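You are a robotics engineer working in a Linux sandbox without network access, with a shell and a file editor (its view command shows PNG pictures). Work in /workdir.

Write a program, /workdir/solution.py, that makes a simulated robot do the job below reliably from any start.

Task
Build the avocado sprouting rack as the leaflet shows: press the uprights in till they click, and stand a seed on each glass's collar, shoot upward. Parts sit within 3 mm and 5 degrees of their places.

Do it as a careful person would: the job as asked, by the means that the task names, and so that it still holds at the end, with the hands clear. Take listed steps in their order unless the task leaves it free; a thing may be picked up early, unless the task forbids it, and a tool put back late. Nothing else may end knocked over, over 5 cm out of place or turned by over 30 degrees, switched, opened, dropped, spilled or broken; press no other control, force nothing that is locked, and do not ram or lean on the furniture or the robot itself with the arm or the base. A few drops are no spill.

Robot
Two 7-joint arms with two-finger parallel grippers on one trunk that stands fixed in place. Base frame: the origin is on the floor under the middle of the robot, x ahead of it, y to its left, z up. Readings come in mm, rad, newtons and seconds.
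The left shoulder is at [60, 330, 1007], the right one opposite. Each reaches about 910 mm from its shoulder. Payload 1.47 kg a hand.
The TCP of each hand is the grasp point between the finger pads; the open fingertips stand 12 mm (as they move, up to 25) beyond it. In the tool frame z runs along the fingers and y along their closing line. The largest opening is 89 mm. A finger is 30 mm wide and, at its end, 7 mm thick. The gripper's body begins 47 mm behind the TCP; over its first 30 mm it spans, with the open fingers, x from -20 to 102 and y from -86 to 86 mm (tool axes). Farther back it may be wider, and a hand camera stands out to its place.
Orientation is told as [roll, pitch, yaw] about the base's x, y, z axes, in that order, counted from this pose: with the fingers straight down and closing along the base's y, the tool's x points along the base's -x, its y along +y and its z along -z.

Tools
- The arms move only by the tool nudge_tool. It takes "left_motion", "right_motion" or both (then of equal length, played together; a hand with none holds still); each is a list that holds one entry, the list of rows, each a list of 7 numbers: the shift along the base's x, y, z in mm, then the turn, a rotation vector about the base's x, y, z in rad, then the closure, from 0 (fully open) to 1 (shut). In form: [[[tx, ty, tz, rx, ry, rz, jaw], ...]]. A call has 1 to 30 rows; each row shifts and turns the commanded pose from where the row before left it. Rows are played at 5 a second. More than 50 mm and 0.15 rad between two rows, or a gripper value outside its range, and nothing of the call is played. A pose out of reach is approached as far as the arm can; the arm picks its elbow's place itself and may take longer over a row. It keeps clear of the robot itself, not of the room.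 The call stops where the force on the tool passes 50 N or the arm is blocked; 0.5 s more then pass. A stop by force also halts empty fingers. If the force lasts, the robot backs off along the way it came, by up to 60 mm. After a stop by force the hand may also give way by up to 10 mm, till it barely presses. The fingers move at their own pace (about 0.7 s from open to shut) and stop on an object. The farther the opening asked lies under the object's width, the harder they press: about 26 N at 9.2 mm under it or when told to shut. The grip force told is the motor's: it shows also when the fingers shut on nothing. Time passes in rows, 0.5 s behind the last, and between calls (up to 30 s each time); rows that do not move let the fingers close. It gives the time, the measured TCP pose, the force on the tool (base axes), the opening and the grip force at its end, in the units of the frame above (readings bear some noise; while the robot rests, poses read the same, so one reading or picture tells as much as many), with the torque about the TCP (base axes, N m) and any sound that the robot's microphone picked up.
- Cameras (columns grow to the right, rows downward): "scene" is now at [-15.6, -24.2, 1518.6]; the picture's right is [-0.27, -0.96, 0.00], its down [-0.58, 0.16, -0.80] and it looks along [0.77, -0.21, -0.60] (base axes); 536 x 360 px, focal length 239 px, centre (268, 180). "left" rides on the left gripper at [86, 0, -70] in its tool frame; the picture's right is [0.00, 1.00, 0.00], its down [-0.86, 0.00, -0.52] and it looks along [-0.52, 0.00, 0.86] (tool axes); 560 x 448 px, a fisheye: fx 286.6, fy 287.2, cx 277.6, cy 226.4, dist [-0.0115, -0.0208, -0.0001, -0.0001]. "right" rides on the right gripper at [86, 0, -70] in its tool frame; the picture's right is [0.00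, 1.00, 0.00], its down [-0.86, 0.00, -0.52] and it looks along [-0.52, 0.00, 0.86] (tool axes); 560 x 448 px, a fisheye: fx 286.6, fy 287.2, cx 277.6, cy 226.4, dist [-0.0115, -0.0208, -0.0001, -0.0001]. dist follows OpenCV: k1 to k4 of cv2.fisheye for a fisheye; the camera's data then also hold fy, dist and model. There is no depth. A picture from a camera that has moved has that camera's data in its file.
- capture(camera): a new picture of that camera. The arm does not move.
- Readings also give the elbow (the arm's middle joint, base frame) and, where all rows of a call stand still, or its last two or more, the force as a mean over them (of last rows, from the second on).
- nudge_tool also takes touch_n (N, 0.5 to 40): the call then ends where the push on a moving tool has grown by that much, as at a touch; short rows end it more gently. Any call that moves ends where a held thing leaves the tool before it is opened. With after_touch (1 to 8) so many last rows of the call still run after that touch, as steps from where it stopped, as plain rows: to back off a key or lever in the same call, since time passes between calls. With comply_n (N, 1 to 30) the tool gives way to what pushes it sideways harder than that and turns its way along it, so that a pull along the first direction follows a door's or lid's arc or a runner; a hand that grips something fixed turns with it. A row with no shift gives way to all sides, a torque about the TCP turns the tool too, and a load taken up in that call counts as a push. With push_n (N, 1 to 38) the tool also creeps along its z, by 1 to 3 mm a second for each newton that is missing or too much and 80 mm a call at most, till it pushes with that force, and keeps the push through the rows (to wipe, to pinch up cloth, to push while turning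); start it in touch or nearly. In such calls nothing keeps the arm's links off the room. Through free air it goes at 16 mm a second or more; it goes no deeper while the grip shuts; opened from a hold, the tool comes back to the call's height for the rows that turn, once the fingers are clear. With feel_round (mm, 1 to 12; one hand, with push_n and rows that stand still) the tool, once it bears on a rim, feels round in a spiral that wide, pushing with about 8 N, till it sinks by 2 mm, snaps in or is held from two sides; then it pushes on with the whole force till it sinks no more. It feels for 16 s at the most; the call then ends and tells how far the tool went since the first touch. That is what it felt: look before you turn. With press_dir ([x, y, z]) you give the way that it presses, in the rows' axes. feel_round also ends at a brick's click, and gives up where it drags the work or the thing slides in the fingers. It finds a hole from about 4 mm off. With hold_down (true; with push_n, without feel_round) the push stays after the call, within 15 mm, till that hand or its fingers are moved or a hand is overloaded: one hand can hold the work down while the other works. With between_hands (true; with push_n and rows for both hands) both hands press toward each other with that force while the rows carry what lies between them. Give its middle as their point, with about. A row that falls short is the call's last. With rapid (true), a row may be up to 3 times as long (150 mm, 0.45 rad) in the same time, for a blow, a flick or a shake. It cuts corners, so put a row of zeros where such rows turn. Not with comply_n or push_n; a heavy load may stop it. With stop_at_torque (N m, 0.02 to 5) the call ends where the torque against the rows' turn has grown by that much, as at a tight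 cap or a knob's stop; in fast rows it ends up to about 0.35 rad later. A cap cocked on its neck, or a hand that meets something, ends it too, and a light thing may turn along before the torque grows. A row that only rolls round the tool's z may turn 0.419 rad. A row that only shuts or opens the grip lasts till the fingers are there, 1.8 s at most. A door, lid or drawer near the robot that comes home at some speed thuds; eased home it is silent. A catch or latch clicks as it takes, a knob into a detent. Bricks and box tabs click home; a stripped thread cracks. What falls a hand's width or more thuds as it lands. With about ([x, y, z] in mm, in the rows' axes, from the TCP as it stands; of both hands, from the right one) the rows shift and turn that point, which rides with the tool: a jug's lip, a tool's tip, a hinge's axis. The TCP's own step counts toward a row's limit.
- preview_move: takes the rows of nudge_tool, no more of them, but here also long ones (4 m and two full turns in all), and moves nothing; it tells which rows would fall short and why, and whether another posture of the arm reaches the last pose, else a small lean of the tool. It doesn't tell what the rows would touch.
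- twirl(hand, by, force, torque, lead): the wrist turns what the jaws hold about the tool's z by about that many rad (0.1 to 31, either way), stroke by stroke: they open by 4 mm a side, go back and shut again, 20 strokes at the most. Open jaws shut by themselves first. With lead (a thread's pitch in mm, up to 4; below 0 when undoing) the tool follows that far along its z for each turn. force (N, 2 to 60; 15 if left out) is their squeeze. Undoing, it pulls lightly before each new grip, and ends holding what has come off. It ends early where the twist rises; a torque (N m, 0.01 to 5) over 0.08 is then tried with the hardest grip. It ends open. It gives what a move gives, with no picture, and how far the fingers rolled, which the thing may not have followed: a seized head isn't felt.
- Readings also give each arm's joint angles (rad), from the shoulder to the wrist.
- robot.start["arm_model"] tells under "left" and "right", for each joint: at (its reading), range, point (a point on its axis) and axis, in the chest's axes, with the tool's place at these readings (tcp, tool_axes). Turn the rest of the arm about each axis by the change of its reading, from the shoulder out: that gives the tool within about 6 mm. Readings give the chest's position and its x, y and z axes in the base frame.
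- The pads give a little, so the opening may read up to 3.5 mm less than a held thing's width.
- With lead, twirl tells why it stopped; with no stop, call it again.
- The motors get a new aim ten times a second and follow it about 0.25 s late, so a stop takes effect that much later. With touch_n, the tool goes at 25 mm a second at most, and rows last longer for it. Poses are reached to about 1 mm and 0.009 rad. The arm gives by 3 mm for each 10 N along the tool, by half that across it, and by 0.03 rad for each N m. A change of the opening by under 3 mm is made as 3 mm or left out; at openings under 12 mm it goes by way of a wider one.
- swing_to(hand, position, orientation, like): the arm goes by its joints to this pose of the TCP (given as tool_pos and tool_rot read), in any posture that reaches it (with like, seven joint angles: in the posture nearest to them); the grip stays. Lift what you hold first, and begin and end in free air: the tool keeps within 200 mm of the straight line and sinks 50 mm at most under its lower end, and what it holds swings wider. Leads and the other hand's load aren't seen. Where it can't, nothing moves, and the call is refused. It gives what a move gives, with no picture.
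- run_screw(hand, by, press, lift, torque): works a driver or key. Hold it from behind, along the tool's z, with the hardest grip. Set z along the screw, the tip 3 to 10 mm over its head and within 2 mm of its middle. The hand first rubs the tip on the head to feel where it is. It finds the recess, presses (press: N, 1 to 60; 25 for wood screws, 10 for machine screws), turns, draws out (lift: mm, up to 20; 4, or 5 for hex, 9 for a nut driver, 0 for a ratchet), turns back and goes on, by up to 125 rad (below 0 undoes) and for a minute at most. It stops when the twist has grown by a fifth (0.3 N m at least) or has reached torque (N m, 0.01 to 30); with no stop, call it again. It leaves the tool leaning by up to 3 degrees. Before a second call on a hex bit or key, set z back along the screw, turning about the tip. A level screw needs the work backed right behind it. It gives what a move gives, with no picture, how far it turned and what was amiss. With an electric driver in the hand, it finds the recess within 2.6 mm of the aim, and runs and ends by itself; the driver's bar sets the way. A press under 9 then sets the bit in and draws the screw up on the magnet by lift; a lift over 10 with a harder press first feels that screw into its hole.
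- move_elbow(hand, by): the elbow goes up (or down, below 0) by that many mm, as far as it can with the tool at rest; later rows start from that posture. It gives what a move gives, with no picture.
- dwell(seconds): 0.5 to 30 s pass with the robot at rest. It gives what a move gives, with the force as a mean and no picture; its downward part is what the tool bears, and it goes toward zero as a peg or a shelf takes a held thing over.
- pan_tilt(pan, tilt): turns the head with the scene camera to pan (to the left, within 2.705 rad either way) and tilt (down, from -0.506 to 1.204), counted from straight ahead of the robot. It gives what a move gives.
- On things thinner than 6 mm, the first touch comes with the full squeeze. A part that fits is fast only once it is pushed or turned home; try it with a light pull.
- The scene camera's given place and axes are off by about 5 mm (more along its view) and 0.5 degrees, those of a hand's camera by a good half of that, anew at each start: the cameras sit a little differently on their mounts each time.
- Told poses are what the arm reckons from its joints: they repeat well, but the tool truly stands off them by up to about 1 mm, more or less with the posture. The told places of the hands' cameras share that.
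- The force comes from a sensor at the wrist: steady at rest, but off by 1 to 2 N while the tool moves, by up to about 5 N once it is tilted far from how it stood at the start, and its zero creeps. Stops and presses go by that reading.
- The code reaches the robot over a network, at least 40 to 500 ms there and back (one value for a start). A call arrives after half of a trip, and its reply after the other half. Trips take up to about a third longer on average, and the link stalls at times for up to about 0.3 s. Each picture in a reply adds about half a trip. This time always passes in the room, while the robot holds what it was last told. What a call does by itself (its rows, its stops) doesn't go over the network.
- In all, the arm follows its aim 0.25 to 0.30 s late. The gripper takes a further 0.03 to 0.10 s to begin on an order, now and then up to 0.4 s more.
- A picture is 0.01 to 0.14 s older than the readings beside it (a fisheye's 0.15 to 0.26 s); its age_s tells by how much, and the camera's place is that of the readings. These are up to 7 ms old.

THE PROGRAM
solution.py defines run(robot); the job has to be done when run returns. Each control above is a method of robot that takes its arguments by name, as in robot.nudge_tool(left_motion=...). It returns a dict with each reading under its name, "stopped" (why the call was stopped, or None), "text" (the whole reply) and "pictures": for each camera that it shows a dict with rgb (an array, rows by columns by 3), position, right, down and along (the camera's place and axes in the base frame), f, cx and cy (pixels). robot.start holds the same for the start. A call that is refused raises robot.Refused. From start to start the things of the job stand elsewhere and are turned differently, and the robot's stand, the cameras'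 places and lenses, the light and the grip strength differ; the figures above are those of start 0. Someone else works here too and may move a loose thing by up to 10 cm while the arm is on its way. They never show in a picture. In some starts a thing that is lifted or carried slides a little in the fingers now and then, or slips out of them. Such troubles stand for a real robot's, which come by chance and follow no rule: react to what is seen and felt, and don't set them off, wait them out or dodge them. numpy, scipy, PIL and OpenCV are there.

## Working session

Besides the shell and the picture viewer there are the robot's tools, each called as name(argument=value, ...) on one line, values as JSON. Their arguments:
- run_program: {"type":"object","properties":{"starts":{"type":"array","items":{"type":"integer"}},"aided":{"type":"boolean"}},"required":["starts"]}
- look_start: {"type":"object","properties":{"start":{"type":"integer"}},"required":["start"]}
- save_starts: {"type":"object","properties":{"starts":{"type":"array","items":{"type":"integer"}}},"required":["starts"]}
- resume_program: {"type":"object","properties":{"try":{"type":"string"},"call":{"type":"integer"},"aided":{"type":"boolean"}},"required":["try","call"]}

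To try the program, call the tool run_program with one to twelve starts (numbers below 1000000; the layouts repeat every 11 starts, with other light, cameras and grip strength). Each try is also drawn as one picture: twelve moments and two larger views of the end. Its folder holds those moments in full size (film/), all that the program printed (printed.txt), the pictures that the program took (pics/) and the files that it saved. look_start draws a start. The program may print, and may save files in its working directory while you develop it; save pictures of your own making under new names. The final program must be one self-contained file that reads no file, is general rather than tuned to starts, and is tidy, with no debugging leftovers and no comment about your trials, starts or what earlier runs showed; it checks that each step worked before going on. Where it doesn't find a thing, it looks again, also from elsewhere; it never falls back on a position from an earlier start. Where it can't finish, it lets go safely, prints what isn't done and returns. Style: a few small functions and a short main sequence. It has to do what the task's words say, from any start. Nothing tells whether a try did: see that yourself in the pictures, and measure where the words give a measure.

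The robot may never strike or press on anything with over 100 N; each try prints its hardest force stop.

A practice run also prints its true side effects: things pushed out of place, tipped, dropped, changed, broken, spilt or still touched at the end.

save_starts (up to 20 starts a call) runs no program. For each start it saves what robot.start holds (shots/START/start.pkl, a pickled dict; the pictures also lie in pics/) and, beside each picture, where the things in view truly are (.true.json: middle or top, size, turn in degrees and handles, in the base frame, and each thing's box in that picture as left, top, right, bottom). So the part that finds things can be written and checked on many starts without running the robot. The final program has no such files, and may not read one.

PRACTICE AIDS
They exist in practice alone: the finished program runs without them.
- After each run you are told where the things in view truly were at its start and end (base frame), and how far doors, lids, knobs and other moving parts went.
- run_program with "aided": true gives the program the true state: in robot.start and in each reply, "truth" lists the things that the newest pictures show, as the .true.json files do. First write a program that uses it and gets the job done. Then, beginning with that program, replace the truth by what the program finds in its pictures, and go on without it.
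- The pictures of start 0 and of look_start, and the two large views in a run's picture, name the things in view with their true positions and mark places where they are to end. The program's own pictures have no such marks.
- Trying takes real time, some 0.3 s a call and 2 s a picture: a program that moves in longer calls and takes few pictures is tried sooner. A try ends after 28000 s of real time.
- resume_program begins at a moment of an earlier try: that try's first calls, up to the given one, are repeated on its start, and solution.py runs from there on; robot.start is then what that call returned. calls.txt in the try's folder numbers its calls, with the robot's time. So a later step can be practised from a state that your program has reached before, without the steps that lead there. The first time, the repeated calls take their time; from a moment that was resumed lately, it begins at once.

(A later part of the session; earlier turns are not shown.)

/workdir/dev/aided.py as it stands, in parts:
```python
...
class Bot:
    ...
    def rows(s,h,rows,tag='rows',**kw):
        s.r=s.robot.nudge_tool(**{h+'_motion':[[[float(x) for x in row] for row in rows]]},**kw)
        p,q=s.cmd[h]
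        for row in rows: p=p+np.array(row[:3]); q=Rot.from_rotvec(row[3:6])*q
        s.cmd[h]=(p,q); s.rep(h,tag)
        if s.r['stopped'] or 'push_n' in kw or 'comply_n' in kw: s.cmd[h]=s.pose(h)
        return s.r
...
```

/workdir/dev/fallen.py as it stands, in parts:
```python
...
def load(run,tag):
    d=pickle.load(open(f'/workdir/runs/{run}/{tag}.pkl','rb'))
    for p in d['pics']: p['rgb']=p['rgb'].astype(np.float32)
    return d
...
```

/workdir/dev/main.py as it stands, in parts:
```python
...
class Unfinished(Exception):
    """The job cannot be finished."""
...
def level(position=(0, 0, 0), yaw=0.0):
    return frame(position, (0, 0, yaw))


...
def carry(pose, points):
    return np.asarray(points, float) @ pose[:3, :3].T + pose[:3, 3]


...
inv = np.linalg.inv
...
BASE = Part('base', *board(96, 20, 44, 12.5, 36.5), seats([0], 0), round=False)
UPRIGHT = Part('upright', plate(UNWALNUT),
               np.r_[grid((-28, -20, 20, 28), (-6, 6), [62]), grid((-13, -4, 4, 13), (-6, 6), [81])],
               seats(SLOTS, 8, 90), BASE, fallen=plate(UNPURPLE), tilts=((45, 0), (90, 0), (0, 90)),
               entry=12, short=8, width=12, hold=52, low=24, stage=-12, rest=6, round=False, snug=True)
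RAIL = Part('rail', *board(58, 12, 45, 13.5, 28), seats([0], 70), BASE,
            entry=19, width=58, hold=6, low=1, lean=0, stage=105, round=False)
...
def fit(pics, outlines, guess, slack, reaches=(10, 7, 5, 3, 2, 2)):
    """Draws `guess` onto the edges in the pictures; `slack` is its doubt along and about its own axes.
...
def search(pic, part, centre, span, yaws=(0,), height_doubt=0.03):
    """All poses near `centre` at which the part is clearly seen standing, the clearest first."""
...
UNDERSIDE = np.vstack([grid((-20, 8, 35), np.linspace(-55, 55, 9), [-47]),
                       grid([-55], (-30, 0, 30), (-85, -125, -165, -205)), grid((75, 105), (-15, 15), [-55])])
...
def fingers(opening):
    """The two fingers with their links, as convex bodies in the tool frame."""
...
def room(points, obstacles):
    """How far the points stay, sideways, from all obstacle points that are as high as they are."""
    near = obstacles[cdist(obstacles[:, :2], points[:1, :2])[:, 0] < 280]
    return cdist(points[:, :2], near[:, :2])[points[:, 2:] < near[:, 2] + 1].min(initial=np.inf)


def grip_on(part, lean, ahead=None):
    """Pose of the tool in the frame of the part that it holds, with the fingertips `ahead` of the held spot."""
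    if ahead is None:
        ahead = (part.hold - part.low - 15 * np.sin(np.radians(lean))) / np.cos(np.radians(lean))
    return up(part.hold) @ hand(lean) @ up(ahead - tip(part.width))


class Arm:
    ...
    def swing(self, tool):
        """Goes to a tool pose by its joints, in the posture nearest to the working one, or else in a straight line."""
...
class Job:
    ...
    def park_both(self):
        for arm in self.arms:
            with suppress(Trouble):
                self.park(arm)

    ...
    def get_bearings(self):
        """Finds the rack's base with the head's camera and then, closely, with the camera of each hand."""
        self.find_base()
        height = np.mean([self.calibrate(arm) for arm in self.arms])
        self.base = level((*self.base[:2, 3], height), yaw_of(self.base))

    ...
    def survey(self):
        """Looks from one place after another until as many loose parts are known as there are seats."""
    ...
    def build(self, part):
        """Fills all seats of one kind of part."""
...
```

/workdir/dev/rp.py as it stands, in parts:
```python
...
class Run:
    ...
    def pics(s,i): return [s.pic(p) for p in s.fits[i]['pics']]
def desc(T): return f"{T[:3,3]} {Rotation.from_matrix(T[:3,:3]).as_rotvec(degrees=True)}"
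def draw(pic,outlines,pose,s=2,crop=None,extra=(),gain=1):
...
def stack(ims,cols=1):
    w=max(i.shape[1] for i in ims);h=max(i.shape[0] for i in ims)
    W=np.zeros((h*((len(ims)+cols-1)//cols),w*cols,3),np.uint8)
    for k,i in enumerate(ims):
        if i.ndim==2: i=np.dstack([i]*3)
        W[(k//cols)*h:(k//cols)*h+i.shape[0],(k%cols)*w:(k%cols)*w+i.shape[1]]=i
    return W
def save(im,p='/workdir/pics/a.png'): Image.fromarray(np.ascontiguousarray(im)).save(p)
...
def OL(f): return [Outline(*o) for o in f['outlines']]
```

```bash
cd /workdir; cat > dev/t_rail.py <<'E'

def _test(robot):
    job = Job(robot)
    for arm in job.arms:
        arm.swing(arm.home)
    job.built += [(UPRIGHT, s) for s in UPRIGHT.seats]; job.open[UPRIGHT] = []
    job.get_bearings()
    job.loose[UPRIGHT] = [level((0, 0, 0))] * 2
    job.survey()
    job.loose[UPRIGHT] = []
    n = [0]; _fp = Job.fit_part
    def fp(j, part):
        n[0] += 1
        if n[0] > 3: raise Unfinished('enough')
        return _fp(j, part)
    Job.fit_part = fp
    try: job.build(RAIL)
    except Unfinished as e: print(e)
    job.park_both()
E
cat dev/main.py dev/hooks.py dev/t_rail.py > solution.py
```

```text
(no output)
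```

resume_program(try="040_start110", call=83, aided=true)

```text
start 110: the program ran to its end; ended at 176 s after 0 calls; force stops 0; side effects: none; picture: runs/042_start110/film.png
truly, at the start (base frame, mm): rack base middle [702.0, -64.0, 764.0], turned -90.0 degrees; sprouting glass middle [695.0, 176.0, 806.0], turned -90.0 degrees; sprouting glass middle [695.0, 256.0, 806.0], turned -90.0 degrees; sprouting glass middle [775.0, 176.0, 806.0], turned -90.0 degrees; sprouting glass middle [775.0, 256.0, 806.0], turned -90.0 degrees; rack rail middle [592.0, -65.0, 760.0], turned -90.0 degrees; seed collar middle [594.0, -300.0, 763.0], turned -90.0 degrees; sprouted seed middle [750.0, -299.0, 785.0], turned -90.0 degrees; seed collar middle [594.0, -385.0, 763.0], turned -90.0 degrees; sprouted seed middle [750.0, -369.0, 785.0], turned -40.0 degrees; seed collar middle [676.0, -300.0, 763.0], turned -90.0 degrees; sprouted seed middle [818.0, -299.0, 785.0], turned 10.0 degrees; seed collar middle [676.0, -385.0, 763.0], turned -90.0 degrees; sprouted seed middle [818.0, -369.0, 785.0], turned 60.0 degrees; rack upright middle [598.0, 247.0, 800.0], turned -90.0 degrees; rack upright middle [598.0, 183.0, 800.0], turned -90.0 degrees
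truly, at the end (base frame, mm): rack base middle [702.0, -64.0, 764.0], turned -90.0 degrees; sprouting glass middle [695.0, 176.0, 806.0], turned -90.0 degrees; sprouting glass middle [695.0, 256.0, 806.0], turned -90.0 degrees; sprouting glass middle [775.0, 176.0, 806.0], turned -90.0 degrees; sprouting glass middle [775.0, 256.0, 806.0], turned -90.0 degrees; rack rail middle [603.0, -27.0, 760.0], turned -90.0 degrees; seed collar middle [594.0, -300.0, 763.0], turned -90.0 degrees; sprouted seed middle [750.0, -299.0, 785.0], turned -90.0 degrees; seed collar middle [594.0, -385.0, 763.0], turned -90.0 degrees; sprouted seed middle [750.0, -369.0, 785.0], turned -40.0 degrees; seed collar middle [676.0, -300.0, 763.0], turned -90.0 degrees; sprouted seed middle [818.0, -299.0, 785.0], turned 10.0 degrees; seed collar middle [676.0, -385.0, 763.0], turned -90.0 degrees; sprouted seed middle [818.0, -369.0, 785.0], turned 60.0 degrees; rack upright middle [701.0, 86.0, 803.0], turned -90.0 degrees; rack upright middle [703.0, -214.0, 803.0], turned -90.0 degrees
Traceback (most recent call last):
  File "solution.py", line 1156, in run
    try: globals().get('_test', _run)(spy)
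         ~~~~~~~~~~~~~~~~~~~~~~~~~~~~^^^^^
  File "solution.py", line 1161, in _test
    job = Job(robot)
  File "solution.py", line 598, in __init__
    self.arms = [Arm(robot, 'left'), Arm(robot, 'right')]
                 ~~~^^^^^^^^^^^^^^^
  File "solution.py", line 442, in __init__
    self.camera = carry(inv(self.tool), robot.start['pictures'][side]['position'])
                                        ~~~~~~~~~~~~~~~~~~~~~~~^^^^^^
KeyError: 'left'
```

```bash
cd /workdir; sed -i 's/^    job = Job(robot)/    robot.start = {**robot.start, "pictures": {c: robot.capture(camera=c)["pictures"][c] for c in ("left", "right")}}\n    job = Job(robot)/' dev/t_rail.py; cat dev/main.py dev/hooks.py dev/t_rail.py > solution.py
```

```text
(no output)
```

resume_program(try="040_start110", call=83, aided=true)

```text
start 110: the program ran to its end; ended at 269 s after 42 calls; force stops 0; side effects: none; picture: runs/043_start110/film.png
truly, at the start (base frame, mm): rack base middle [702.0, -64.0, 764.0], turned -90.0 degrees; sprouting glass middle [695.0, 176.0, 806.0], turned -90.0 degrees; sprouting glass middle [695.0, 256.0, 806.0], turned -90.0 degrees; sprouting glass middle [775.0, 176.0, 806.0], turned -90.0 degrees; sprouting glass middle [775.0, 256.0, 806.0], turned -90.0 degrees; rack rail middle [592.0, -65.0, 760.0], turned -90.0 degrees; seed collar middle [594.0, -300.0, 763.0], turned -90.0 degrees; sprouted seed middle [750.0, -299.0, 785.0], turned -90.0 degrees; seed collar middle [594.0, -385.0, 763.0], turned -90.0 degrees; sprouted seed middle [750.0, -369.0, 785.0], turned -40.0 degrees; seed collar middle [676.0, -300.0, 763.0], turned -90.0 degrees; sprouted seed middle [818.0, -299.0, 785.0], turned 10.0 degrees; seed collar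 middle [676.0, -385.0, 763.0], turned -90.0 degrees; sprouted seed middle [818.0, -369.0, 785.0], turned 60.0 degrees; rack upright middle [598.0, 247.0, 800.0], turned -90.0 degrees; rack upright middle [598.0, 183.0, 800.0], turned -90.0 degrees
truly, at the end (base frame, mm): rack base middle [702.0, -64.0, 764.0], turned -90.0 degrees; sprouting glass middle [695.0, 176.0, 806.0], turned -90.0 degrees; sprouting glass middle [695.0, 256.0, 806.0], turned -90.0 degrees; sprouting glass middle [775.0, 176.0, 806.0], turned -90.0 degrees; sprouting glass middle [775.0, 256.0, 806.0], turned -90.0 degrees; rack rail middle [702.0, -63.0, 830.0], turned -90.0 degrees; seed collar middle [594.0, -300.0, 763.0], turned -90.0 degrees; sprouted seed middle [750.0, -299.0, 785.0], turned -90.0 degrees; seed collar middle [594.0, -385.0, 763.0], turned -90.0 degrees; sprouted seed middle [750.0, -369.0, 785.0], turned -40.0 degrees; seed collar middle [676.0, -300.0, 763.0], turned -90.0 degrees; sprouted seed middle [818.0, -299.0, 785.0], turned 10.0 degrees; seed collar middle [676.0, -385.0, 763.0], turned -90.0 degrees; sprouted seed middle [818.0, -369.0, 785.0], turned 60.0 degrees; rack upright middle [701.0, 86.0, 803.0], turned -90.0 degrees; rack upright middle [703.0, -214.0, 803.0], turned -90.0 degrees
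```

```bash
cd /workdir; d=$(ls -d runs/*_start110 | tail -1); echo $d; cut -c1-260 $d/log.txt | sed 's/ j\[[^]]*\]//' | tail -90
```

```text
runs/043_start110
  .3 swing_to [-0.473, -0.506, 0.033, 2.405, 0.105, 1.086, -0.483] 
  .4 swing_to [-0.468, -0.504, 0.031, 2.405, 0.103, 1.086, -0.483] 
  .5 pan_tilt  
  .7 188.0 l n21 d[ 280.5 -492.   -11.8]  -> [680.2, -21.3, 1008.1] F[1.2, -0.2, 1.3] w88.8 
BEARINGS [700.7 -63.7 753. ] [ 0.   0.  90.2] err [-1.3  0.3 -1. ] tilt 0.0/0 true [702.0, -64.0, 764.0] yaw -90.0
  .9 194.6 l n21 d[-280.4  491.9   11.9]  -> [399.9, 470.9, 1020.0] F[0.3, -0.4, 0.0] w60.1 
  .10 swing_to [-0.485, -0.508, 0.042, 2.407, 0.113, 1.084, -0.494] 
  .11 200.1 r n18 d[280.7 366.1 -16.5]  -> [681.0, -103.5, 1002.6] F[1.8, 0.7, 0.6] w88.8 
BEARINGS [702.1 -64.5 752.9] [ 0.   0.  90.3] err [ 0.1 -0.5 -1.1] tilt 0.0/0 true [702.0, -64.0, 764.0] yaw -90.0
  .13 206.1 r n18 d[-280.9 -366.3   17.1]  -> [399.5, -469.8, 1019.6] F[1.0, 0.0, 0.4] w60.1 
  .14 swing_to [-0.482, -0.506, 0.04, 2.405, 0.11, 1.087, -0.489] 
  .15 210.9 l n15 d[ 270.4 -264.6  -16.8]  -> [670.7, 204.8, 1003.2] F[1.1, -0.1, 1.1] w88.8 
  .17 218.0 l n15 d[-270.6  264.8   17. ]  -> [399.8, 469.5, 1020.7] F[0.7, 0.1, 0.3] w60.1 
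  .18 swing_to [-0.492, -0.506, 0.054, 2.407, 0.11, 1.084, -0.487] 
  .19 222.6 r n14 d[294.1 125.1 -16.6]  -> [694.0, -344.8, 1003.1] F[1.6, 0.6, 0.7] w88.8 
  .21 229.1 r n14 d[-293.8 -125.4   17. ]  -> [400.1, -469.6, 1020.0] F[1.2, 0.2, 0.4] w60.1 
  .22 swing_to [-0.483, -0.503, 0.047, 2.403, 0.105, 1.087, -0.482] 
  .23 234.3 l n17 d[ 211.5 -384.5  -16.6]  -> [611.8, 84.9, 1002.8] F[1.4, -0.4, 1.0] w88.8 
SURVEY upright [array([0., 0., 0.]), array([0., 0., 0.])]
SURVEY rail [array([601.9, -27.1, 752.9])]
SURVEY glass [array([774.3, 175.8, 752.9]), array([695.1, 175.1, 752.9]), array([773.9, 255.7, 752.9]), array([694.2, 255.6, 752.9])]
SURVEY collar [array([ 595.3, -385.5,  753. ]), array([ 676.5, -299.7,  753. ]), array([ 677.3, -384.7,  753. ]), array([ 594.8, -300.4,  753. ])]
SURVEY seed [array([ 751.2, -369.2,  753. ]), array([ 750.4, -299. ,  753. ]), array([ 819.1, -368.6,  753. ]), array([ 818.6, -298.6,  753. ])]
=== rail call 24
PLAN right lean 14 take [601.9 -27.1 752.9] 90 put 90 open 8
  .25 241.0 l n17 d[-211.4  385.1   17.1]  -> [400.3, 470.5, 1020.4] F[0.6, -0.1, 0.2] w60.1 
  .26 swing_to [-0.49, -0.503, 0.049, 2.402, 0.113, 1.089, -0.49] 
  .27 246.4 r n19 d[ 201.4  437.7 -220.7]  -> [600.6, -32.2, 798.2] F[0.1, -0.7, 0.0] w66.0 
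    fit#0 pick pics [28] share 0.93 moved [ 0.2 -1.   0. ] [ 0.  -0.   0.3]
  .29 248.1 r n3 d[ 1.3  0.3 -5.7]  -> [602.3, -32.1, 793.0] F[0.0, -0.9, 0.0] w66.0 
  .30 249.3 r n3 d[  0.   0. -15.] touch -> [602.8, -32.1, 777.8] F[-0.1, -0.9, -0.1] w66.0 
    fit#1 pick pics [31] share 0.88 moved [-0.3 -0.1  0. ] [ 0. -0.  0.]
  .32 251.0 r n1 d[0. 0. 0.]  -> [602.9, -32.0, 778.7] F[0.0, -1.3, 1.6] w58.1 
PICK rail err [-0.1 -0.2 -1. ] tilt 0.0/0 true [603.0, -27.0, 760.0] yaw -90.0
  .33 253.4 r n9 d[ -5.6 -38.2 119.5]  -> [596.5, -69.9, 897.7] F[0.1, -0.9, -1.0] w58.1 
    fit#2 sight_rack pics [34] share 0.96 moved [1.5 0.4 0.7] [-0. -0. -0.]
    fit#3 measure pics [34] share 0.74 moved [0.4 0.1 1.2] [ 0.  -0.5  0. ]
MEASURE rail 0.75 err [-0.6  0.3  0.1] tilt 0.3/0  | slid [0.4 0.1 1.2] [ 0.  -0.5  0. ] | rack 0.96 err [-0.3  0.9 -1. ] 
  .35 257.2 r n9 d[104.8   1.8 -26.1]  -> [701.0, -68.8, 871.1] F[0.1, -1.0, -1.2] w58.1 
  .36 260.9 r n17 d[  0.    0.  -32.9] touch -> [701.5, -68.2, 848.6] F[-0.8, -1.3, 0.6] w58.1 ["stopped in row 16 (right hand): the force on the tool changed by as much as was asked; the commanded pose now 
LOWER True 1.1 [-0.8 -1.3  0.6] err [-0.6  0.   0.1] tilt 0.5/0 true [702.0, -63.0, 830.0] yaw -90.0
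  .37 261.8 r n1 d[0. 0. 0.]  -> [701.5, -68.2, 848.5] F[-0.1, -1.1, -0.2] w67.7 
  .38 262.8 r n2 d[ 0.  0. 31.]  -> [701.3, -68.4, 879.3] F[-0.1, -0.9, -0.2] w67.7 
    fit#4 seated pics [39] share 0.82 moved [0.3 0.7 0.9] [-0.  -0.2  0.1]
SEATED True rail 0.82 [0.3 0.7 0.9] [-0.  -0.2  0.1] err [-0.3 -0.1 -1. ] tilt 0.0/0 true [702.0, -63.0, 830.0] yaw -90.0
  .40 264.1 r n3 d[-0.3 -0.1  7.4]  -> [701.1, -68.3, 887.0] F[0.0, -1.0, -0.2] w67.7 
  .41 268.3 r n18 d[-301.2 -401.6  133. ]  -> [399.2, -470.8, 1020.5] F[0.9, 0.0, 0.2] w59.7 
  .42 swing_to [-0.468, -0.501, 0.03, 2.402, 0.103, 1.089, -0.482] 
```

```bash
cd /workdir; sed -i 's/^    job.loose\[UPRIGHT\] = \[\]/    job.loose[UPRIGHT] = []; job.loose[RAIL] = [level((591.5, -65, job.base[2, 3]), 90)]/; s/n\[0\] > 3/n[0] > 5/' dev/t_rail.py; cat dev/main.py dev/hooks.py dev/t_rail.py > solution.py
```

```text
(no output)
```

resume_program(try="040_start110", call=83, aided=true)

```text
start 110: the program ran to its end; ended at 384 s after 74 calls; force stops 0; side effects: none; picture: runs/044_start110/film.png
truly, at the start (base frame, mm): rack base middle [702.0, -64.0, 764.0], turned -90.0 degrees; sprouting glass middle [695.0, 176.0, 806.0], turned -90.0 degrees; sprouting glass middle [695.0, 256.0, 806.0], turned -90.0 degrees; sprouting glass middle [775.0, 176.0, 806.0], turned -90.0 degrees; sprouting glass middle [775.0, 256.0, 806.0], turned -90.0 degrees; rack rail middle [592.0, -65.0, 760.0], turned -90.0 degrees; seed collar middle [594.0, -300.0, 763.0], turned -90.0 degrees; sprouted seed middle [750.0, -299.0, 785.0], turned -90.0 degrees; seed collar middle [594.0, -385.0, 763.0], turned -90.0 degrees; sprouted seed middle [750.0, -369.0, 785.0], turned -40.0 degrees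; seed collar middle [676.0, -300.0, 763.0], turned -90.0 degrees; sprouted seed middle [818.0, -299.0, 785.0], turned 10.0 degrees; seed collar middle [676.0, -385.0, 763.0], turned -90.0 degrees; sprouted seed middle [818.0, -369.0, 785.0], turned 60.0 degrees; rack upright middle [598.0, 247.0, 800.0], turned -90.0 degrees; rack upright middle [598.0, 183.0, 800.0], turned -90.0 degrees
truly, at the end (base frame, mm): rack base middle [702.0, -64.0, 764.0], turned -90.0 degrees; sprouting glass middle [695.0, 176.0, 806.0], turned -90.0 degrees; sprouting glass middle [695.0, 256.0, 806.0], turned -90.0 degrees; sprouting glass middle [775.0, 176.0, 806.0], turned -90.0 degrees; sprouting glass middle [775.0, 256.0, 806.0], turned -90.0 degrees; rack rail middle [703.0, -63.0, 830.0], turned -90.0 degrees; seed collar middle [594.0, -300.0, 763.0], turned -90.0 degrees; sprouted seed middle [750.0, -299.0, 785.0], turned -90.0 degrees; seed collar middle [594.0, -385.0, 763.0], turned -90.0 degrees; sprouted seed middle [750.0, -369.0, 785.0], turned -40.0 degrees; seed collar middle [676.0, -300.0, 763.0], turned -90.0 degrees; sprouted seed middle [818.0, -299.0, 785.0], turned 10.0 degrees; seed collar middle [676.0, -385.0, 763.0], turned -90.0 degrees; sprouted seed middle [818.0, -369.0, 785.0], turned 60.0 degrees; rack upright middle [701.0, 86.0, 803.0], turned -90.0 degrees; rack upright middle [703.0, -214.0, 803.0], turned -90.0 degrees
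[30] Trying again: the rail is not where it was seen.
[47] Trying again: the rail is not between the fingers.
```

```bash
cd /workdir; d=$(ls -d runs/*_start110 | tail -1); echo $d; cut -c1-260 $d/log.txt | sed 's/ j\[[^]]*\]//' | sed -n '/=== rail/,$p' | grep -v swing_to | head -120
```

```text
runs/044_start110
=== rail call 24
PLAN right lean 14 take [591.5 -65.  752.7] 90 put 90 open 18
  .25 238.9 l n17 d[-211.5  384.5   17.7]  -> [399.8, 469.7, 1019.3] F[0.9, -0.3, 0.1] w60.1 
  .27 244.4 r n19 d[ 191.9  400.2 -221.5]  -> [591.7, -69.2, 798.4] F[-0.2, -0.9, -0.2] w75.9 
    fit#0 pick pics [28] share 0.14 moved [39.2 -4.2  0. ] [-0.   0.   0.3]
  .29 245.8 r n1 d[0. 0. 0.]  -> [591.7, -69.3, 798.6] F[0.0, -0.8, -0.1] w75.9 
  .30 246.7 r n2 d[ 0.  0. 31.]  -> [591.6, -69.6, 829.0] F[-0.3, -0.8, -0.4] w75.9 
PRINT Trying again: the rail is not where it was seen.
  .31 251.3 r n19 d[-191.6 -400.4  190.2]  -> [399.9, -470.2, 1019.3] F[0.8, 0.0, 0.2] w60.1 
  .33 256.1 r n15 d[181.8 325.1 -17.7]  -> [581.3, -144.8, 1002.5] F[1.8, 0.8, 0.7] w88.8 
  .35 258.6 r n9 d[ -0.8 159.9   0. ]  -> [580.6, 15.0, 1002.0] F[1.7, 0.5, 0.7] w88.8 
  .37 260.8 r n8 d[-89.4 -80.5   0.2]  -> [491.1, -65.3, 1002.4] F[1.8, 0.7, 0.6] w88.8 
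MATCHES 0.79[604. -27. 760.]t0 0.59[603.  43. 759.]t1 0.49[604. -97. 760.]t1
SOUGHT rail call 38 cpu 81 err [ 0.6 -0.1 -0.5] tilt 0.5/0 true [603.0, -27.0, 760.0] yaw -90.0
  .39 295.1 r n16 d[ -91.4 -404.5   17.4]  -> [399.6, -468.9, 1020.6] F[1.0, 0.1, 0.4] w60.1 
    fit#1 standing pics [34, 36, 38] share 0.98 moved [ 0.  0. -0.] [-0.  0. -0.]
STANDING True
=== rail call 40
PLAN right lean 14 take [603.7 -27.2 752.7] 90 put 90 open 8
  .41 300.9 r n19 d[ 204.1  438.3 -220.8]  -> [604.1, -32.2, 798.8] F[0.0, -1.0, 0.2] w66.0 
    fit#2 pick pics [42] share 0.85 moved [-0.4  0.9  0. ] [ 0. -0. -0.]
  .43 302.6 r n3 d[-1.  -0.3 -6. ]  -> [603.3, -32.1, 792.9] F[0.0, -0.9, 0.0] w66.0 
  .44 303.8 r n3 d[  0.   0. -15.] touch -> [603.5, -32.0, 777.9] F[0.1, -1.0, 0.0] w66.0 
    fit#3 pick pics [45] share 0.32 moved [-0.4 -0.5  0. ] [-0.  -0.   0.1]
  .46 305.2 r n1 d[0. 0. 0.]  -> [603.4, -32.0, 777.9] F[0.2, -1.0, -0.1] w68.6 
  .47 306.2 r n2 d[ 0.  0. 31.]  -> [603.3, -32.6, 808.4] F[0.1, -1.0, -0.2] w68.6 
PRINT Trying again: the rail is not between the fingers.
  .48 307.4 r n3 d[ 0.4 -0.3  8.8]  -> [604.0, -32.8, 817.4] F[0.0, -1.0, -0.2] w68.6 
  .49 311.6 r n18 d[-203.5 -437.4  202.4]  -> [399.3, -470.6, 1019.6] F[1.0, -0.1, 0.6] w60.1 
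  .51 316.3 r n16 d[194.1 362.1 -16.8]  -> [594.5, -107.6, 1003.5] F[1.7, 0.6, 0.8] w88.8 
  .53 318.8 r n9 d[ -1.  160.1  -0.2]  -> [593.5, 53.0, 1002.6] F[1.5, 0.6, 0.7] w88.8 
  .55 321.1 r n8 d[-89.6 -80.6   0. ]  -> [503.8, -27.8, 1002.2] F[1.5, 0.7, 0.7] w88.8 
MATCHES 0.76[604. -27. 760.]t1 0.56[603.  43. 759.]t4 0.52[604. -97. 761.]t3
SOUGHT rail call 56 cpu 148 err [ 0.7  0.  -0.1] tilt 1.1/0 true [603.0, -27.0, 760.0] yaw -90.0
  .57 355.3 r n17 d[-103.7 -442.2   17.5]  -> [399.8, -470.0, 1020.6] F[1.0, -0.2, 0.5] w60.1 
    fit#4 standing pics [52, 54, 56] share 0.98 moved [-0.  0. -0.] [-0.  0.  0.]
STANDING True
=== rail call 58
PLAN right lean 14 take [603.7 -27.  752.7] 90 put 90 open 8
  .59 361.2 r n19 d[ 204.2  437.9 -220.9]  -> [603.6, -32.2, 798.6] F[0.0, -1.0, 0.0] w66.0 
    fit#5 pick pics [60] share 0.90 moved [-0.3  1.   0. ] [ 0. -0.  0.]
  .61 363.1 r n3 d[-1.  -0.2 -5.9]  -> [602.8, -32.2, 793.4] F[0.0, -1.0, 0.2] w66.0 
  .62 364.5 r n4 d[  0.    0.  -15.1] touch -> [602.8, -31.8, 777.0] F[0.0, -0.9, 0.0] w66.0 
    fit#6 pick pics [63] share 0.90 moved [0.1 0.  0. ] [ 0.  -0.   0.1]
  .64 366.2 r n1 d[0. 0. 0.]  -> [602.9, -31.8, 778.6] F[-0.6, -1.1, 2.9] w58.1 
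PICK rail err [-0.3 -0.2 -1.3] tilt 0.0/0 true [603.0, -27.0, 760.0] yaw -90.0
  .65 368.6 r n9 d[ -5.4 -36.9 119.6]  -> [597.1, -69.2, 897.2] F[0.3, -0.9, -1.1] w58.1 
    fit#7 sight_rack pics [66] share 0.97 moved [0.4 0.3 0.9] [-0. -0. -0.]
    fit#8 measure pics [66] share 0.74 moved [0.6 0.  1.7] [ 0.  -0.4  0.1]
MEASURE rail 0.74 err [ 0.1 -0.   0. ] tilt 0.4/0  | slid [0.6 0.  1.7] [ 0.  -0.4  0.1] | rack 0.97 err [-0.   0.7 -1.3] 
  .67 372.3 r n8 d[104.7   0.6 -26.6]  -> [702.0, -68.5, 870.6] F[0.0, -1.1, -1.2] w58.1 
  .68 375.9 r n17 d[  0.    0.  -32.9] touch -> [702.4, -68.4, 848.3] F[-0.1, -0.8, 0.2] w58.1 ["stopped in row 15 (right hand): the force on the tool changed by as much as was asked; the commanded pose now li
LOWER True 1.4 [-0.1 -0.8  0.2] err [-0.6 -0.2  0.1] tilt 0.4/0 true [703.0, -63.0, 830.0] yaw -90.0
  .69 376.9 r n1 d[0. 0. 0.]  -> [702.4, -68.4, 848.4] F[0.0, -0.9, 0.1] w67.7 
  .70 377.9 r n2 d[ 0.  0. 31.]  -> [702.0, -67.9, 879.6] F[0.1, -1.0, -0.3] w67.7 
    fit#9 seated pics [71] share 0.77 moved [1.1 0.4 2.1] [ 0.1 -0.3  0.2]
SEATED True rail 0.77 [1.1 0.4 2.1] [ 0.1 -0.3  0.2] err [-1.  -0.3 -1.3] tilt 0.0/0 true [703.0, -63.0, 830.0] yaw -90.0
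  .72 379.2 r n3 d[-0.   0.5  7.4]  -> [702.1, -68.1, 887.2] F[-0.1, -1.0, -0.1] w67.7 
  .73 383.4 r n18 d[-302.  -402.1  133.2]  -> [400.6, -470.2, 1020.0] F[1.0, 0.1, 0.4] w59.7 
```

```bash
cd /workdir; cat > /tmp/a.py <<'E'
from rp import *
r=Run('044')
for i in (0,2,3,5,6):
    f=r.fits[i]; pics=r.pics(i); print(i,f['who'],'age',pics[0].get('age_s'),f['result'][1])
    p,s=fit(pics,OL(f),f['guess'],(4,4,3,0.05,0.05,2)); print('   free z',round(s,2),desc(inv(f['guess'])@p))
save(stack([draw(r.pics(i)[0],OL(r.fits[i]),r.fits[i]['result'][0],1) for i in (3,6)],2))
# planner's measure of room beside the base
base=level((702,-64,753),90); obs=carry(base,BASE.bulk)
for dy in np.arange(0,8,1.):
    pose=level((603,-27+dy,753),90); g=grip_on(RAIL,14)
    print(dy,[round(room(carry(pose@g,np.vstack([*fingers(o),UNDERSIDE])),obs),1) for o in (76,66)])
E
cd dev; PYTHONPATH=. python3 /tmp/a.py; cd ..
python3 - <<'E'
import glob,re
for f in sorted(glob.glob('/workdir/runs/*/log.txt')):
    t=open(f).read()
    s=re.search(r'SURVEY rail \[array\(\[([^\]]*)\]',t); 
    b=re.findall(r'BEARINGS.*true \[([^\]]*)\]',t)
    for p in re.findall(r'PICK rail.*true \[([^\]]*)\] yaw (\S+)',t):
        if s:
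            a=[float(x) for x in s.group(1).split(',')]; c=[float(x) for x in p[0].split(',')]
            if abs(a[0]-c[0])+abs(a[1]-c[1])>8: print(f.split('/')[-2],round(c[0]-a[0]),round(c[1]-a[1]),p[1])
E
grep -l "rail is not" runs/*/printed.txt; ls runs | wc -l
```

```text
019_start5 7 -14 -90.0
029_start27 -7 28 -87.0
029_start27 -7 30 -86.0
029_start36 -7 -28 -88.0
034_start30 -21 -31 -90.0
runs/019_start5/printed.txt
runs/024_start22/printed.txt
runs/029_start36/printed.txt
runs/034_start30/printed.txt
runs/036_start47/printed.txt
runs/039_start101/printed.txt
runs/039_start104/printed.txt
runs/040_start110/printed.txt
runs/044_start110/printed.txt
117Traceback (most recent call last):
  File "/tmp/a.py", line 1, in <module>
    from rp import *
  File "/workdir/dev/rp.py", line 3, in <module>
    from main import *
  File "/workdir/dev/main.py", line 11, in <module>
    import cv2
ModuleNotFoundError: No module named 'cv2'
```

View /workdir/pics/a.png

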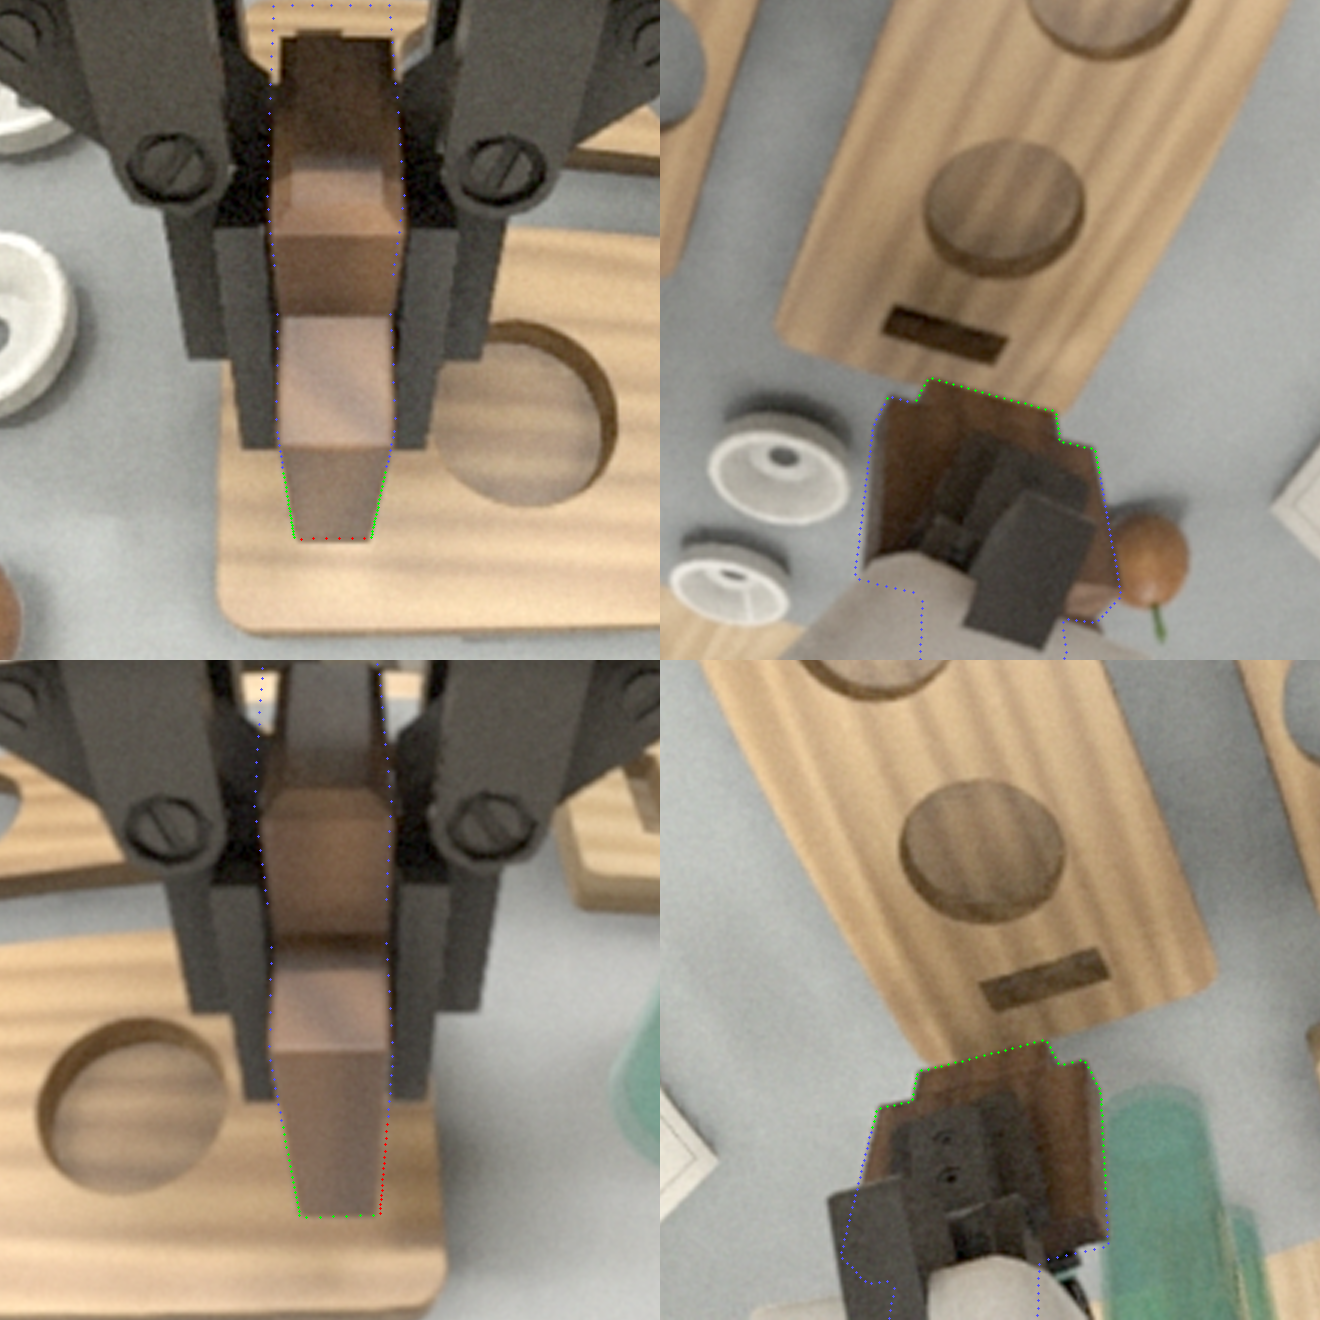

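```bash
cd /workdir; echo $PYTHONPATH; cp /tmp/a.py dev/a.py; python3 dev/a.py
```

```text
  File "/workdir/dev/a.py", line 4, in <module>
    f=r.fits[i]; pics=r.pics(i); print(i,f['who'],'age',pics[0].get('age_s'),f['result'][1])
                      ~~~~~~^^^
  File "/workdir/dev/rp.py", line 16, in pics
    def pics(s,i): return [s.pic(p) for p in s.fits[i]['pics']]
                           ~~~~~^^^
  File "/workdir/dev/rp.py", line 15, in pic
    def pic(s,p): return {**p,'rgb':np.array(Image.open(s.files[p['call']]).convert('RGB')).astype(np.float32)}
                                                        ~~~~~~~^^^^^^^^^^^
KeyError: 28
```

View /workdir/pics/a.png

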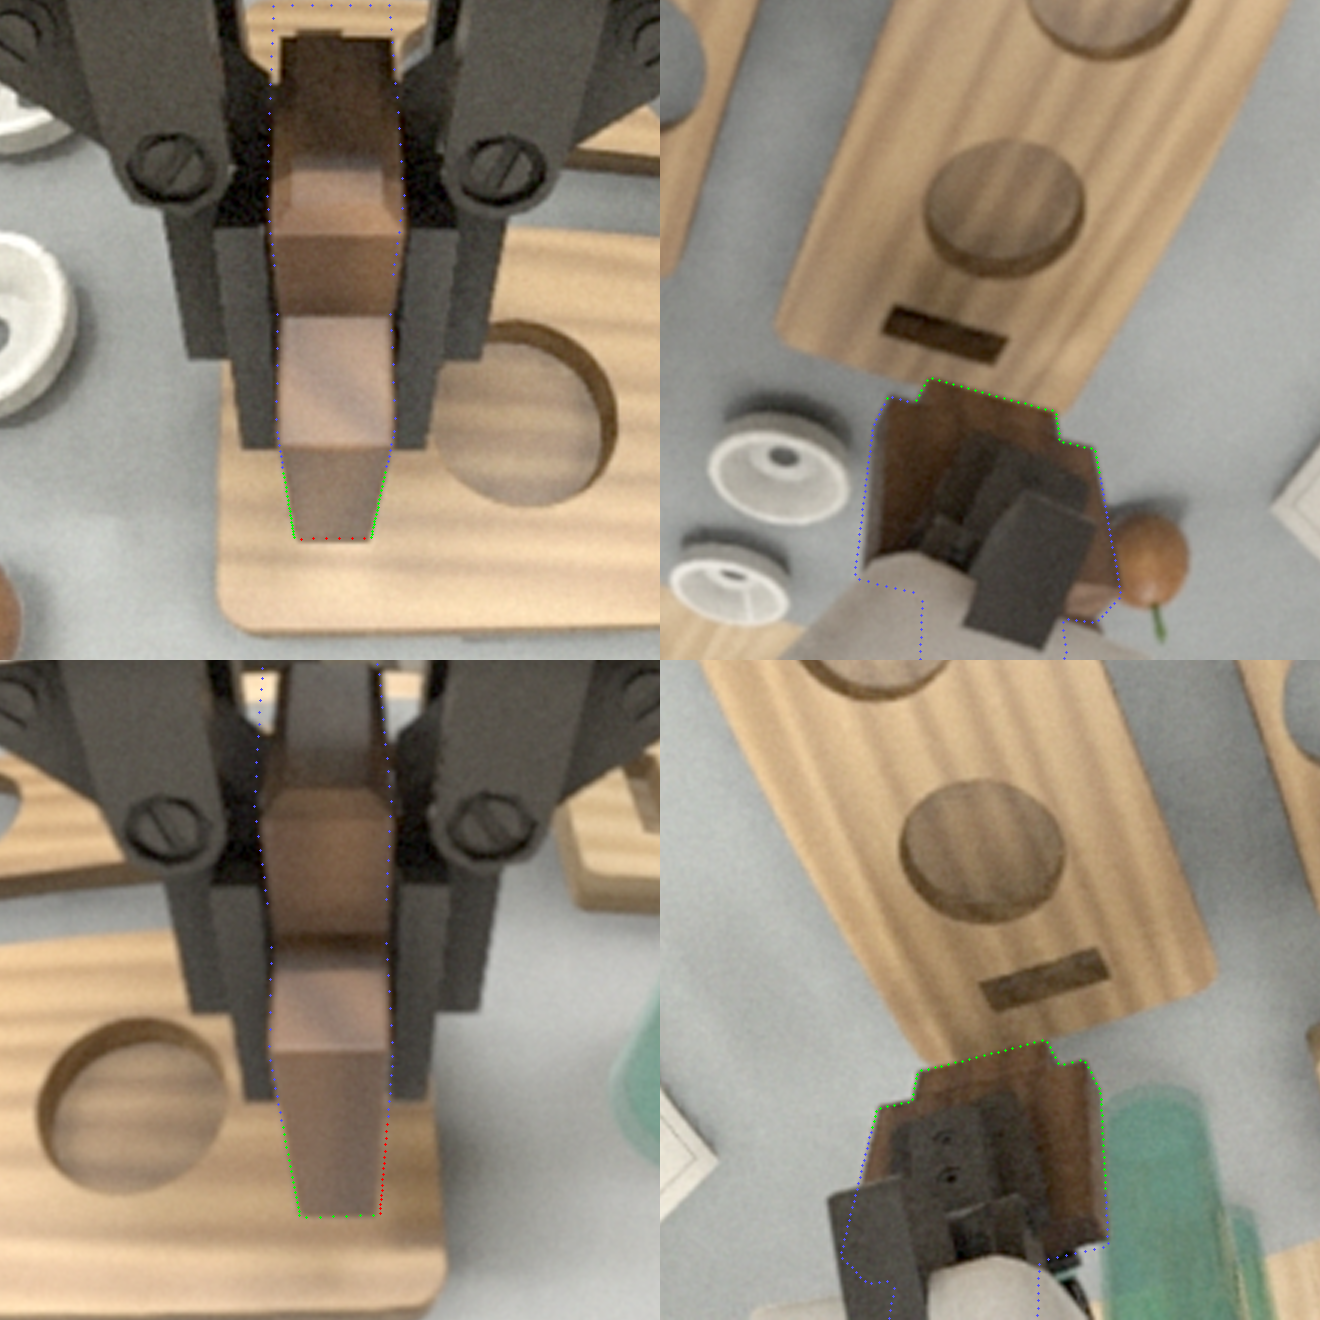

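```bash
cd /workdir; head -3 runs/044_start110/calls.txt; grep -c capture runs/044_start110/calls.txt; ls runs/044_start110/pics | grep png | tr '\n' ' '; sed -i "s/^r=Run('044')/r=Run('044'); r.files={k-83:v for k,v in r.files.items()} if min(r.files)>83 or 28 not in r.files else r.files/" dev/a.py; rm pics/a.png; python3 dev/a.py
```

```text
1 3.2 s swing_to
2 6.1 s swing_to
3 7.2 s pan_tilt
36
108_left.png 109_right.png 113_scene.png 115_left.png 120_right.png 125_left.png 130_right.png 135_left.png 140_right.png 146_right.png 149_right.png 151_right.png 156_right.png 159_right.png 167_right.png 169_right.png 171_right.png 176_right.png 179_right.png 182_right.png 188_right.png 0 pick age 0.232 0.13514332909276194
   free z 0.11 [ 0.6 -4.1 -4.9] [ 0.  -0.   0.8]
2 pick age 0.239 0.849624060150376
   free z 0.97 [-0.1  0.9  0.8] [ 0.  0. -0.]
3 pick age 0.236 0.32448377581120946
   free z 0.97 [ 0.8 -0.4  1.9] [ 0.  0. -0.]
5 pick age 0.221 0.9
   free z 0.98 [-0.1  1.   0.8] [-0.  0. -0.]
6 pick age 0.231 0.9033232628398792
   free z 0.98 [0.2 0.  0.5] [0.  0.  0.1]
0.0 [np.float64(0.5), np.float64(5.0)]
1.0 [np.float64(0.5), np.float64(5.0)]
2.0 [np.float64(0.1), np.float64(5.0)]
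3.0 [np.float64(1.1), np.float64(5.0)]
4.0 [np.float64(2.1), np.float64(5.2)]
5.0 [np.float64(3.1), np.float64(5.5)]
6.0 [np.float64(2.5), np.float64(5.3)]
7.0 [np.float64(1.5), np.float64(5.1)]
```

```bash
cd /workdir; cat > dev/offs.py <<'E'
import sys, glob, pickle, re, numpy as np
np.set_printoptions(suppress=True,linewidth=200,precision=2)
H=np.array([-105,-35,35,105]); rows={k:[] for k in ('rack rail','sprouting glass','seed collar','sprouted seed')}
for d in sorted(sum([glob.glob(f'/workdir/runs/{p}*') for p in sys.argv[1:]],[])):
    try: F=pickle.load(open(d+'/fits.pkl','rb')); log=open(d+'/log.txt').read()
    except Exception: continue
    if 'The rack is built' not in log: continue
    T=F[-1]['truth']
    B=[t for f in F for t in f['truth'] if t['name']=='rack base']
    if not B: continue
    b=B[-1]; 
    U=[t for t in [t for f in F for t in f['truth'] if t['name']=='rack upright'][-2:]]
    yaw=float(re.findall(r'BEARINGS \[[^\]]*\] \[\s*\S+\s+\S+\s+(\S+?)\s*\]',log)[-1]); a=np.radians(yaw)
    R=np.array([[np.cos(a),np.sin(a)],[-np.sin(a),np.cos(a)]])
    out=d.split('/')[-1]
    for name in rows:
        for t in T:
            if t['name']==name and t['centre'][2]>810:
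                p=R@(np.array(t['centre'][:2])-b['centre'][:2]); k=0 if name=='rack rail' else H[np.abs(H-p[0]).argmin()]
                rows[name].append([k,p[0]-k,p[1],t['tilt']])
for n,r in rows.items():
    r=np.array(r); print(n,len(r),'mean',r[:,1:].mean(0),'sd',r[:,1:].std(0),'dist>2.5',(np.hypot(r[:,1],r[:,2])>2.5).sum(),'>3',(np.hypot(r[:,1],r[:,2])>3).sum(),'tilts',np.bincount(r[:,3].astype(int)))
    for k in np.unique(r[:,0]): print('   ',k,r[r[:,0]==k,1:].mean(0),r[r[:,0]==k,1:].std(0))
E
python3 dev/offs.py 029 03; python3 - <<'E'
import pickle
F=pickle.load(open('/workdir/runs/041_start110/fits.pkl','rb'))
for t in F[-1]['truth']: print(t)
E
grep -h "Trying" runs/0[2-4]*/printed.txt | sed 's/^\[[0-9]*\] //' | cut -c1-70 | sort | uniq -c | sort -rn | head -30
```

```text
rack rail 19 mean [ 0.52 -0.06  0.  ] sd [0.6  0.69 0.  ] dist>2.5 0 >3 0 tilts [19]
    0.0 [ 0.52 -0.06  0.  ] [0.6  0.69 0.  ]
sprouting glass 76 mean [ 0.39 -0.39  0.  ] sd [0.76 0.77 0.  ] dist>2.5 0 >3 0 tilts [76]
    -105.0 [ 0.57 -0.46  0.  ] [0.67 0.88 0.  ]
    -35.0 [ 0.19 -0.31  0.  ] [0.62 0.76 0.  ]
    35.0 [ 0.38 -0.27  0.  ] [0.74 0.67 0.  ]
    105.0 [ 0.41 -0.5   0.  ] [0.93 0.75 0.  ]
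seed collar 76 mean [ 0.34 -0.64  0.  ] sd [0.91 0.93 0.  ] dist>2.5 0 >3 0 tilts [76]
    -105.0 [ 0.51 -0.78  0.  ] [0.81 0.98 0.  ]
    -35.0 [ 0.07 -0.47  0.  ] [0.64 0.94 0.  ]
    35.0 [ 0.32 -0.59  0.  ] [0.98 0.9  0.  ]
    105.0 [ 0.46 -0.71  0.  ] [1.09 0.87 0.  ]
sprouted seed 76 mean [ 0.73 -0.32  0.09] sd [1.19 1.2  0.8 ] dist>2.5 10 >3 4 tilts [75  0  0  0  0  0  0  1]
    -105.0 [ 0.89 -0.36  0.  ] [1.15 1.19 0.  ]
    -35.0 [ 0.61 -0.27  0.  ] [1.13 1.07 0.  ]
    35.0 [ 0.7  -0.13  0.  ] [1.39 1.18 0.  ]
    105.0 [ 0.72 -0.51  0.37] [1.06 1.3  1.56]
{'name': 'rack base', 'centre': [702.0, -64.0, 764.0], 'size': [344.0, 96.0, 20.0], 'yaw': -90.0, 'tilt': 0, 'foot_top_z': [754.0, 774.0]}
{'name': 'sprouting glass', 'centre': [702.0, 41.0, 813.0], 'size': [42.0, 42.0, 104.0], 'yaw': -130.0, 'tilt': 0, 'foot_top_z': [761.0, 865.0]}
{'name': 'sprouting glass', 'centre': [702.0, -169.0, 813.0], 'size': [42.0, 42.0, 104.0], 'yaw': -120.0, 'tilt': 0, 'foot_top_z': [761.0, 865.0]}
{'name': 'sprouting glass', 'centre': [702.0, -29.0, 813.0], 'size': [42.0, 42.0, 104.0], 'yaw': -110.0, 'tilt': 0, 'foot_top_z': [761.0, 865.0]}
{'name': 'sprouting glass', 'centre': [702.0, -99.0, 813.0], 'size': [42.0, 42.0, 104.0], 'yaw': -120.0, 'tilt': 0, 'foot_top_z': [761.0, 865.0]}
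{'name': 'rack rail', 'centre': [702.0, -64.0, 830.0], 'size': [344.0, 58.0, 12.0], 'yaw': -90.0, 'tilt': 0, 'foot_top_z': [824.0, 836.0]}
{'name': 'seed collar', 'centre': [702.0, 42.0, 867.0], 'size': [49.0, 49.0, 19.0], 'yaw': -60.0, 'tilt': 0, 'foot_top_z': [857.0, 876.0]}
{'name': 'sprouted seed', 'centre': [702.0, -28.0, 894.0], 'size': [37.0, 36.0, 62.0], 'yaw': -88.0, 'tilt': 0, 'foot_top_z': [863.0, 925.0]}
{'name': 'seed collar', 'centre': [703.0, -29.0, 867.0], 'size': [49.0, 49.0, 19.0], 'yaw': -30.0, 'tilt': 0, 'foot_top_z': [857.0, 876.0]}
{'name': 'sprouted seed', 'centre': [702.0, -101.0, 894.0], 'size': [37.0, 36.0, 62.0], 'yaw': 25.0, 'tilt': 0, 'foot_top_z': [863.0, 925.0]}
{'name': 'seed collar', 'centre': [703.0, -170.0, 867.0], 'size': [49.0, 49.0, 19.0], 'yaw': -82.0, 'tilt': 0, 'foot_top_z': [857.0, 876.0]}
{'name': 'sprouted seed', 'centre': [703.0, 42.0, 894.0], 'size': [37.0, 36.0, 62.0], 'yaw': 20.0, 'tilt': 0, 'foot_top_z': [863.0, 925.0]}
{'name': 'seed collar', 'centre': [703.0, -99.0, 867.0], 'size': [49.0, 49.0, 19.0], 'yaw': -39.0, 'tilt': 0, 'foot_top_z': [857.0, 876.0]}
{'name': 'sprouted seed', 'centre': [704.0, -169.0, 894.0], 'size': [37.0, 36.0, 62.0], 'yaw': 60.0, 'tilt': 0, 'foot_top_z': [863.0, 925.0]}
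{'name': 'rack upright', 'centre': [701.0, 86.0, 803.0], 'size': [12.0, 56.0, 81.0], 'yaw': -90.0, 'tilt': 0, 'foot_top_z': [762.0, 843.0]}
{'name': 'rack upright', 'centre': [703.0, -214.0, 803.0], 'size': [12.0, 56.0, 81.0], 'yaw': -89.0, 'tilt': 0, 'foot_top_z': [762.0, 843.0]}
     14 Trying again: the rail is not where it was seen.
     10 Trying again: the fingers met something on their way down to the rail.
      6 Trying again: the seed is not where it was seen.
      3 Trying again: the left arm was stopped in row 5 (left hand): the held 
      2 Trying again: the right arm was stopped in row 4 (right hand): the hel
      2 Trying again: the collar is not where it was seen.
      1 Trying again: the upright is not between the fingers.
      1 Trying again: the upright does not go into its place.
      1 Trying again: the seed is not in the fingers.
      1 Trying again: the right arm was stopped in row 9 (right hand): the hel
      1 Trying again: the right arm was stopped in row 7 (right hand): the hel
      1 Trying again: the right arm was stopped in row 5 (right hand): the hel
      1 Trying again: the right arm was stopped in row 17 (right hand): the he
      1 Trying again: the right arm was kept from its aim.
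      1 Trying again: the right arm cannot swing to its aim.
      1 Trying again: the rail is not between the fingers.
      1 Trying again: the rail does not go into its place.
      1 Trying again: the left arm was stopped in row 4 (left hand): the held 
      1 Trying again: the left arm cannot swing to its aim.
```

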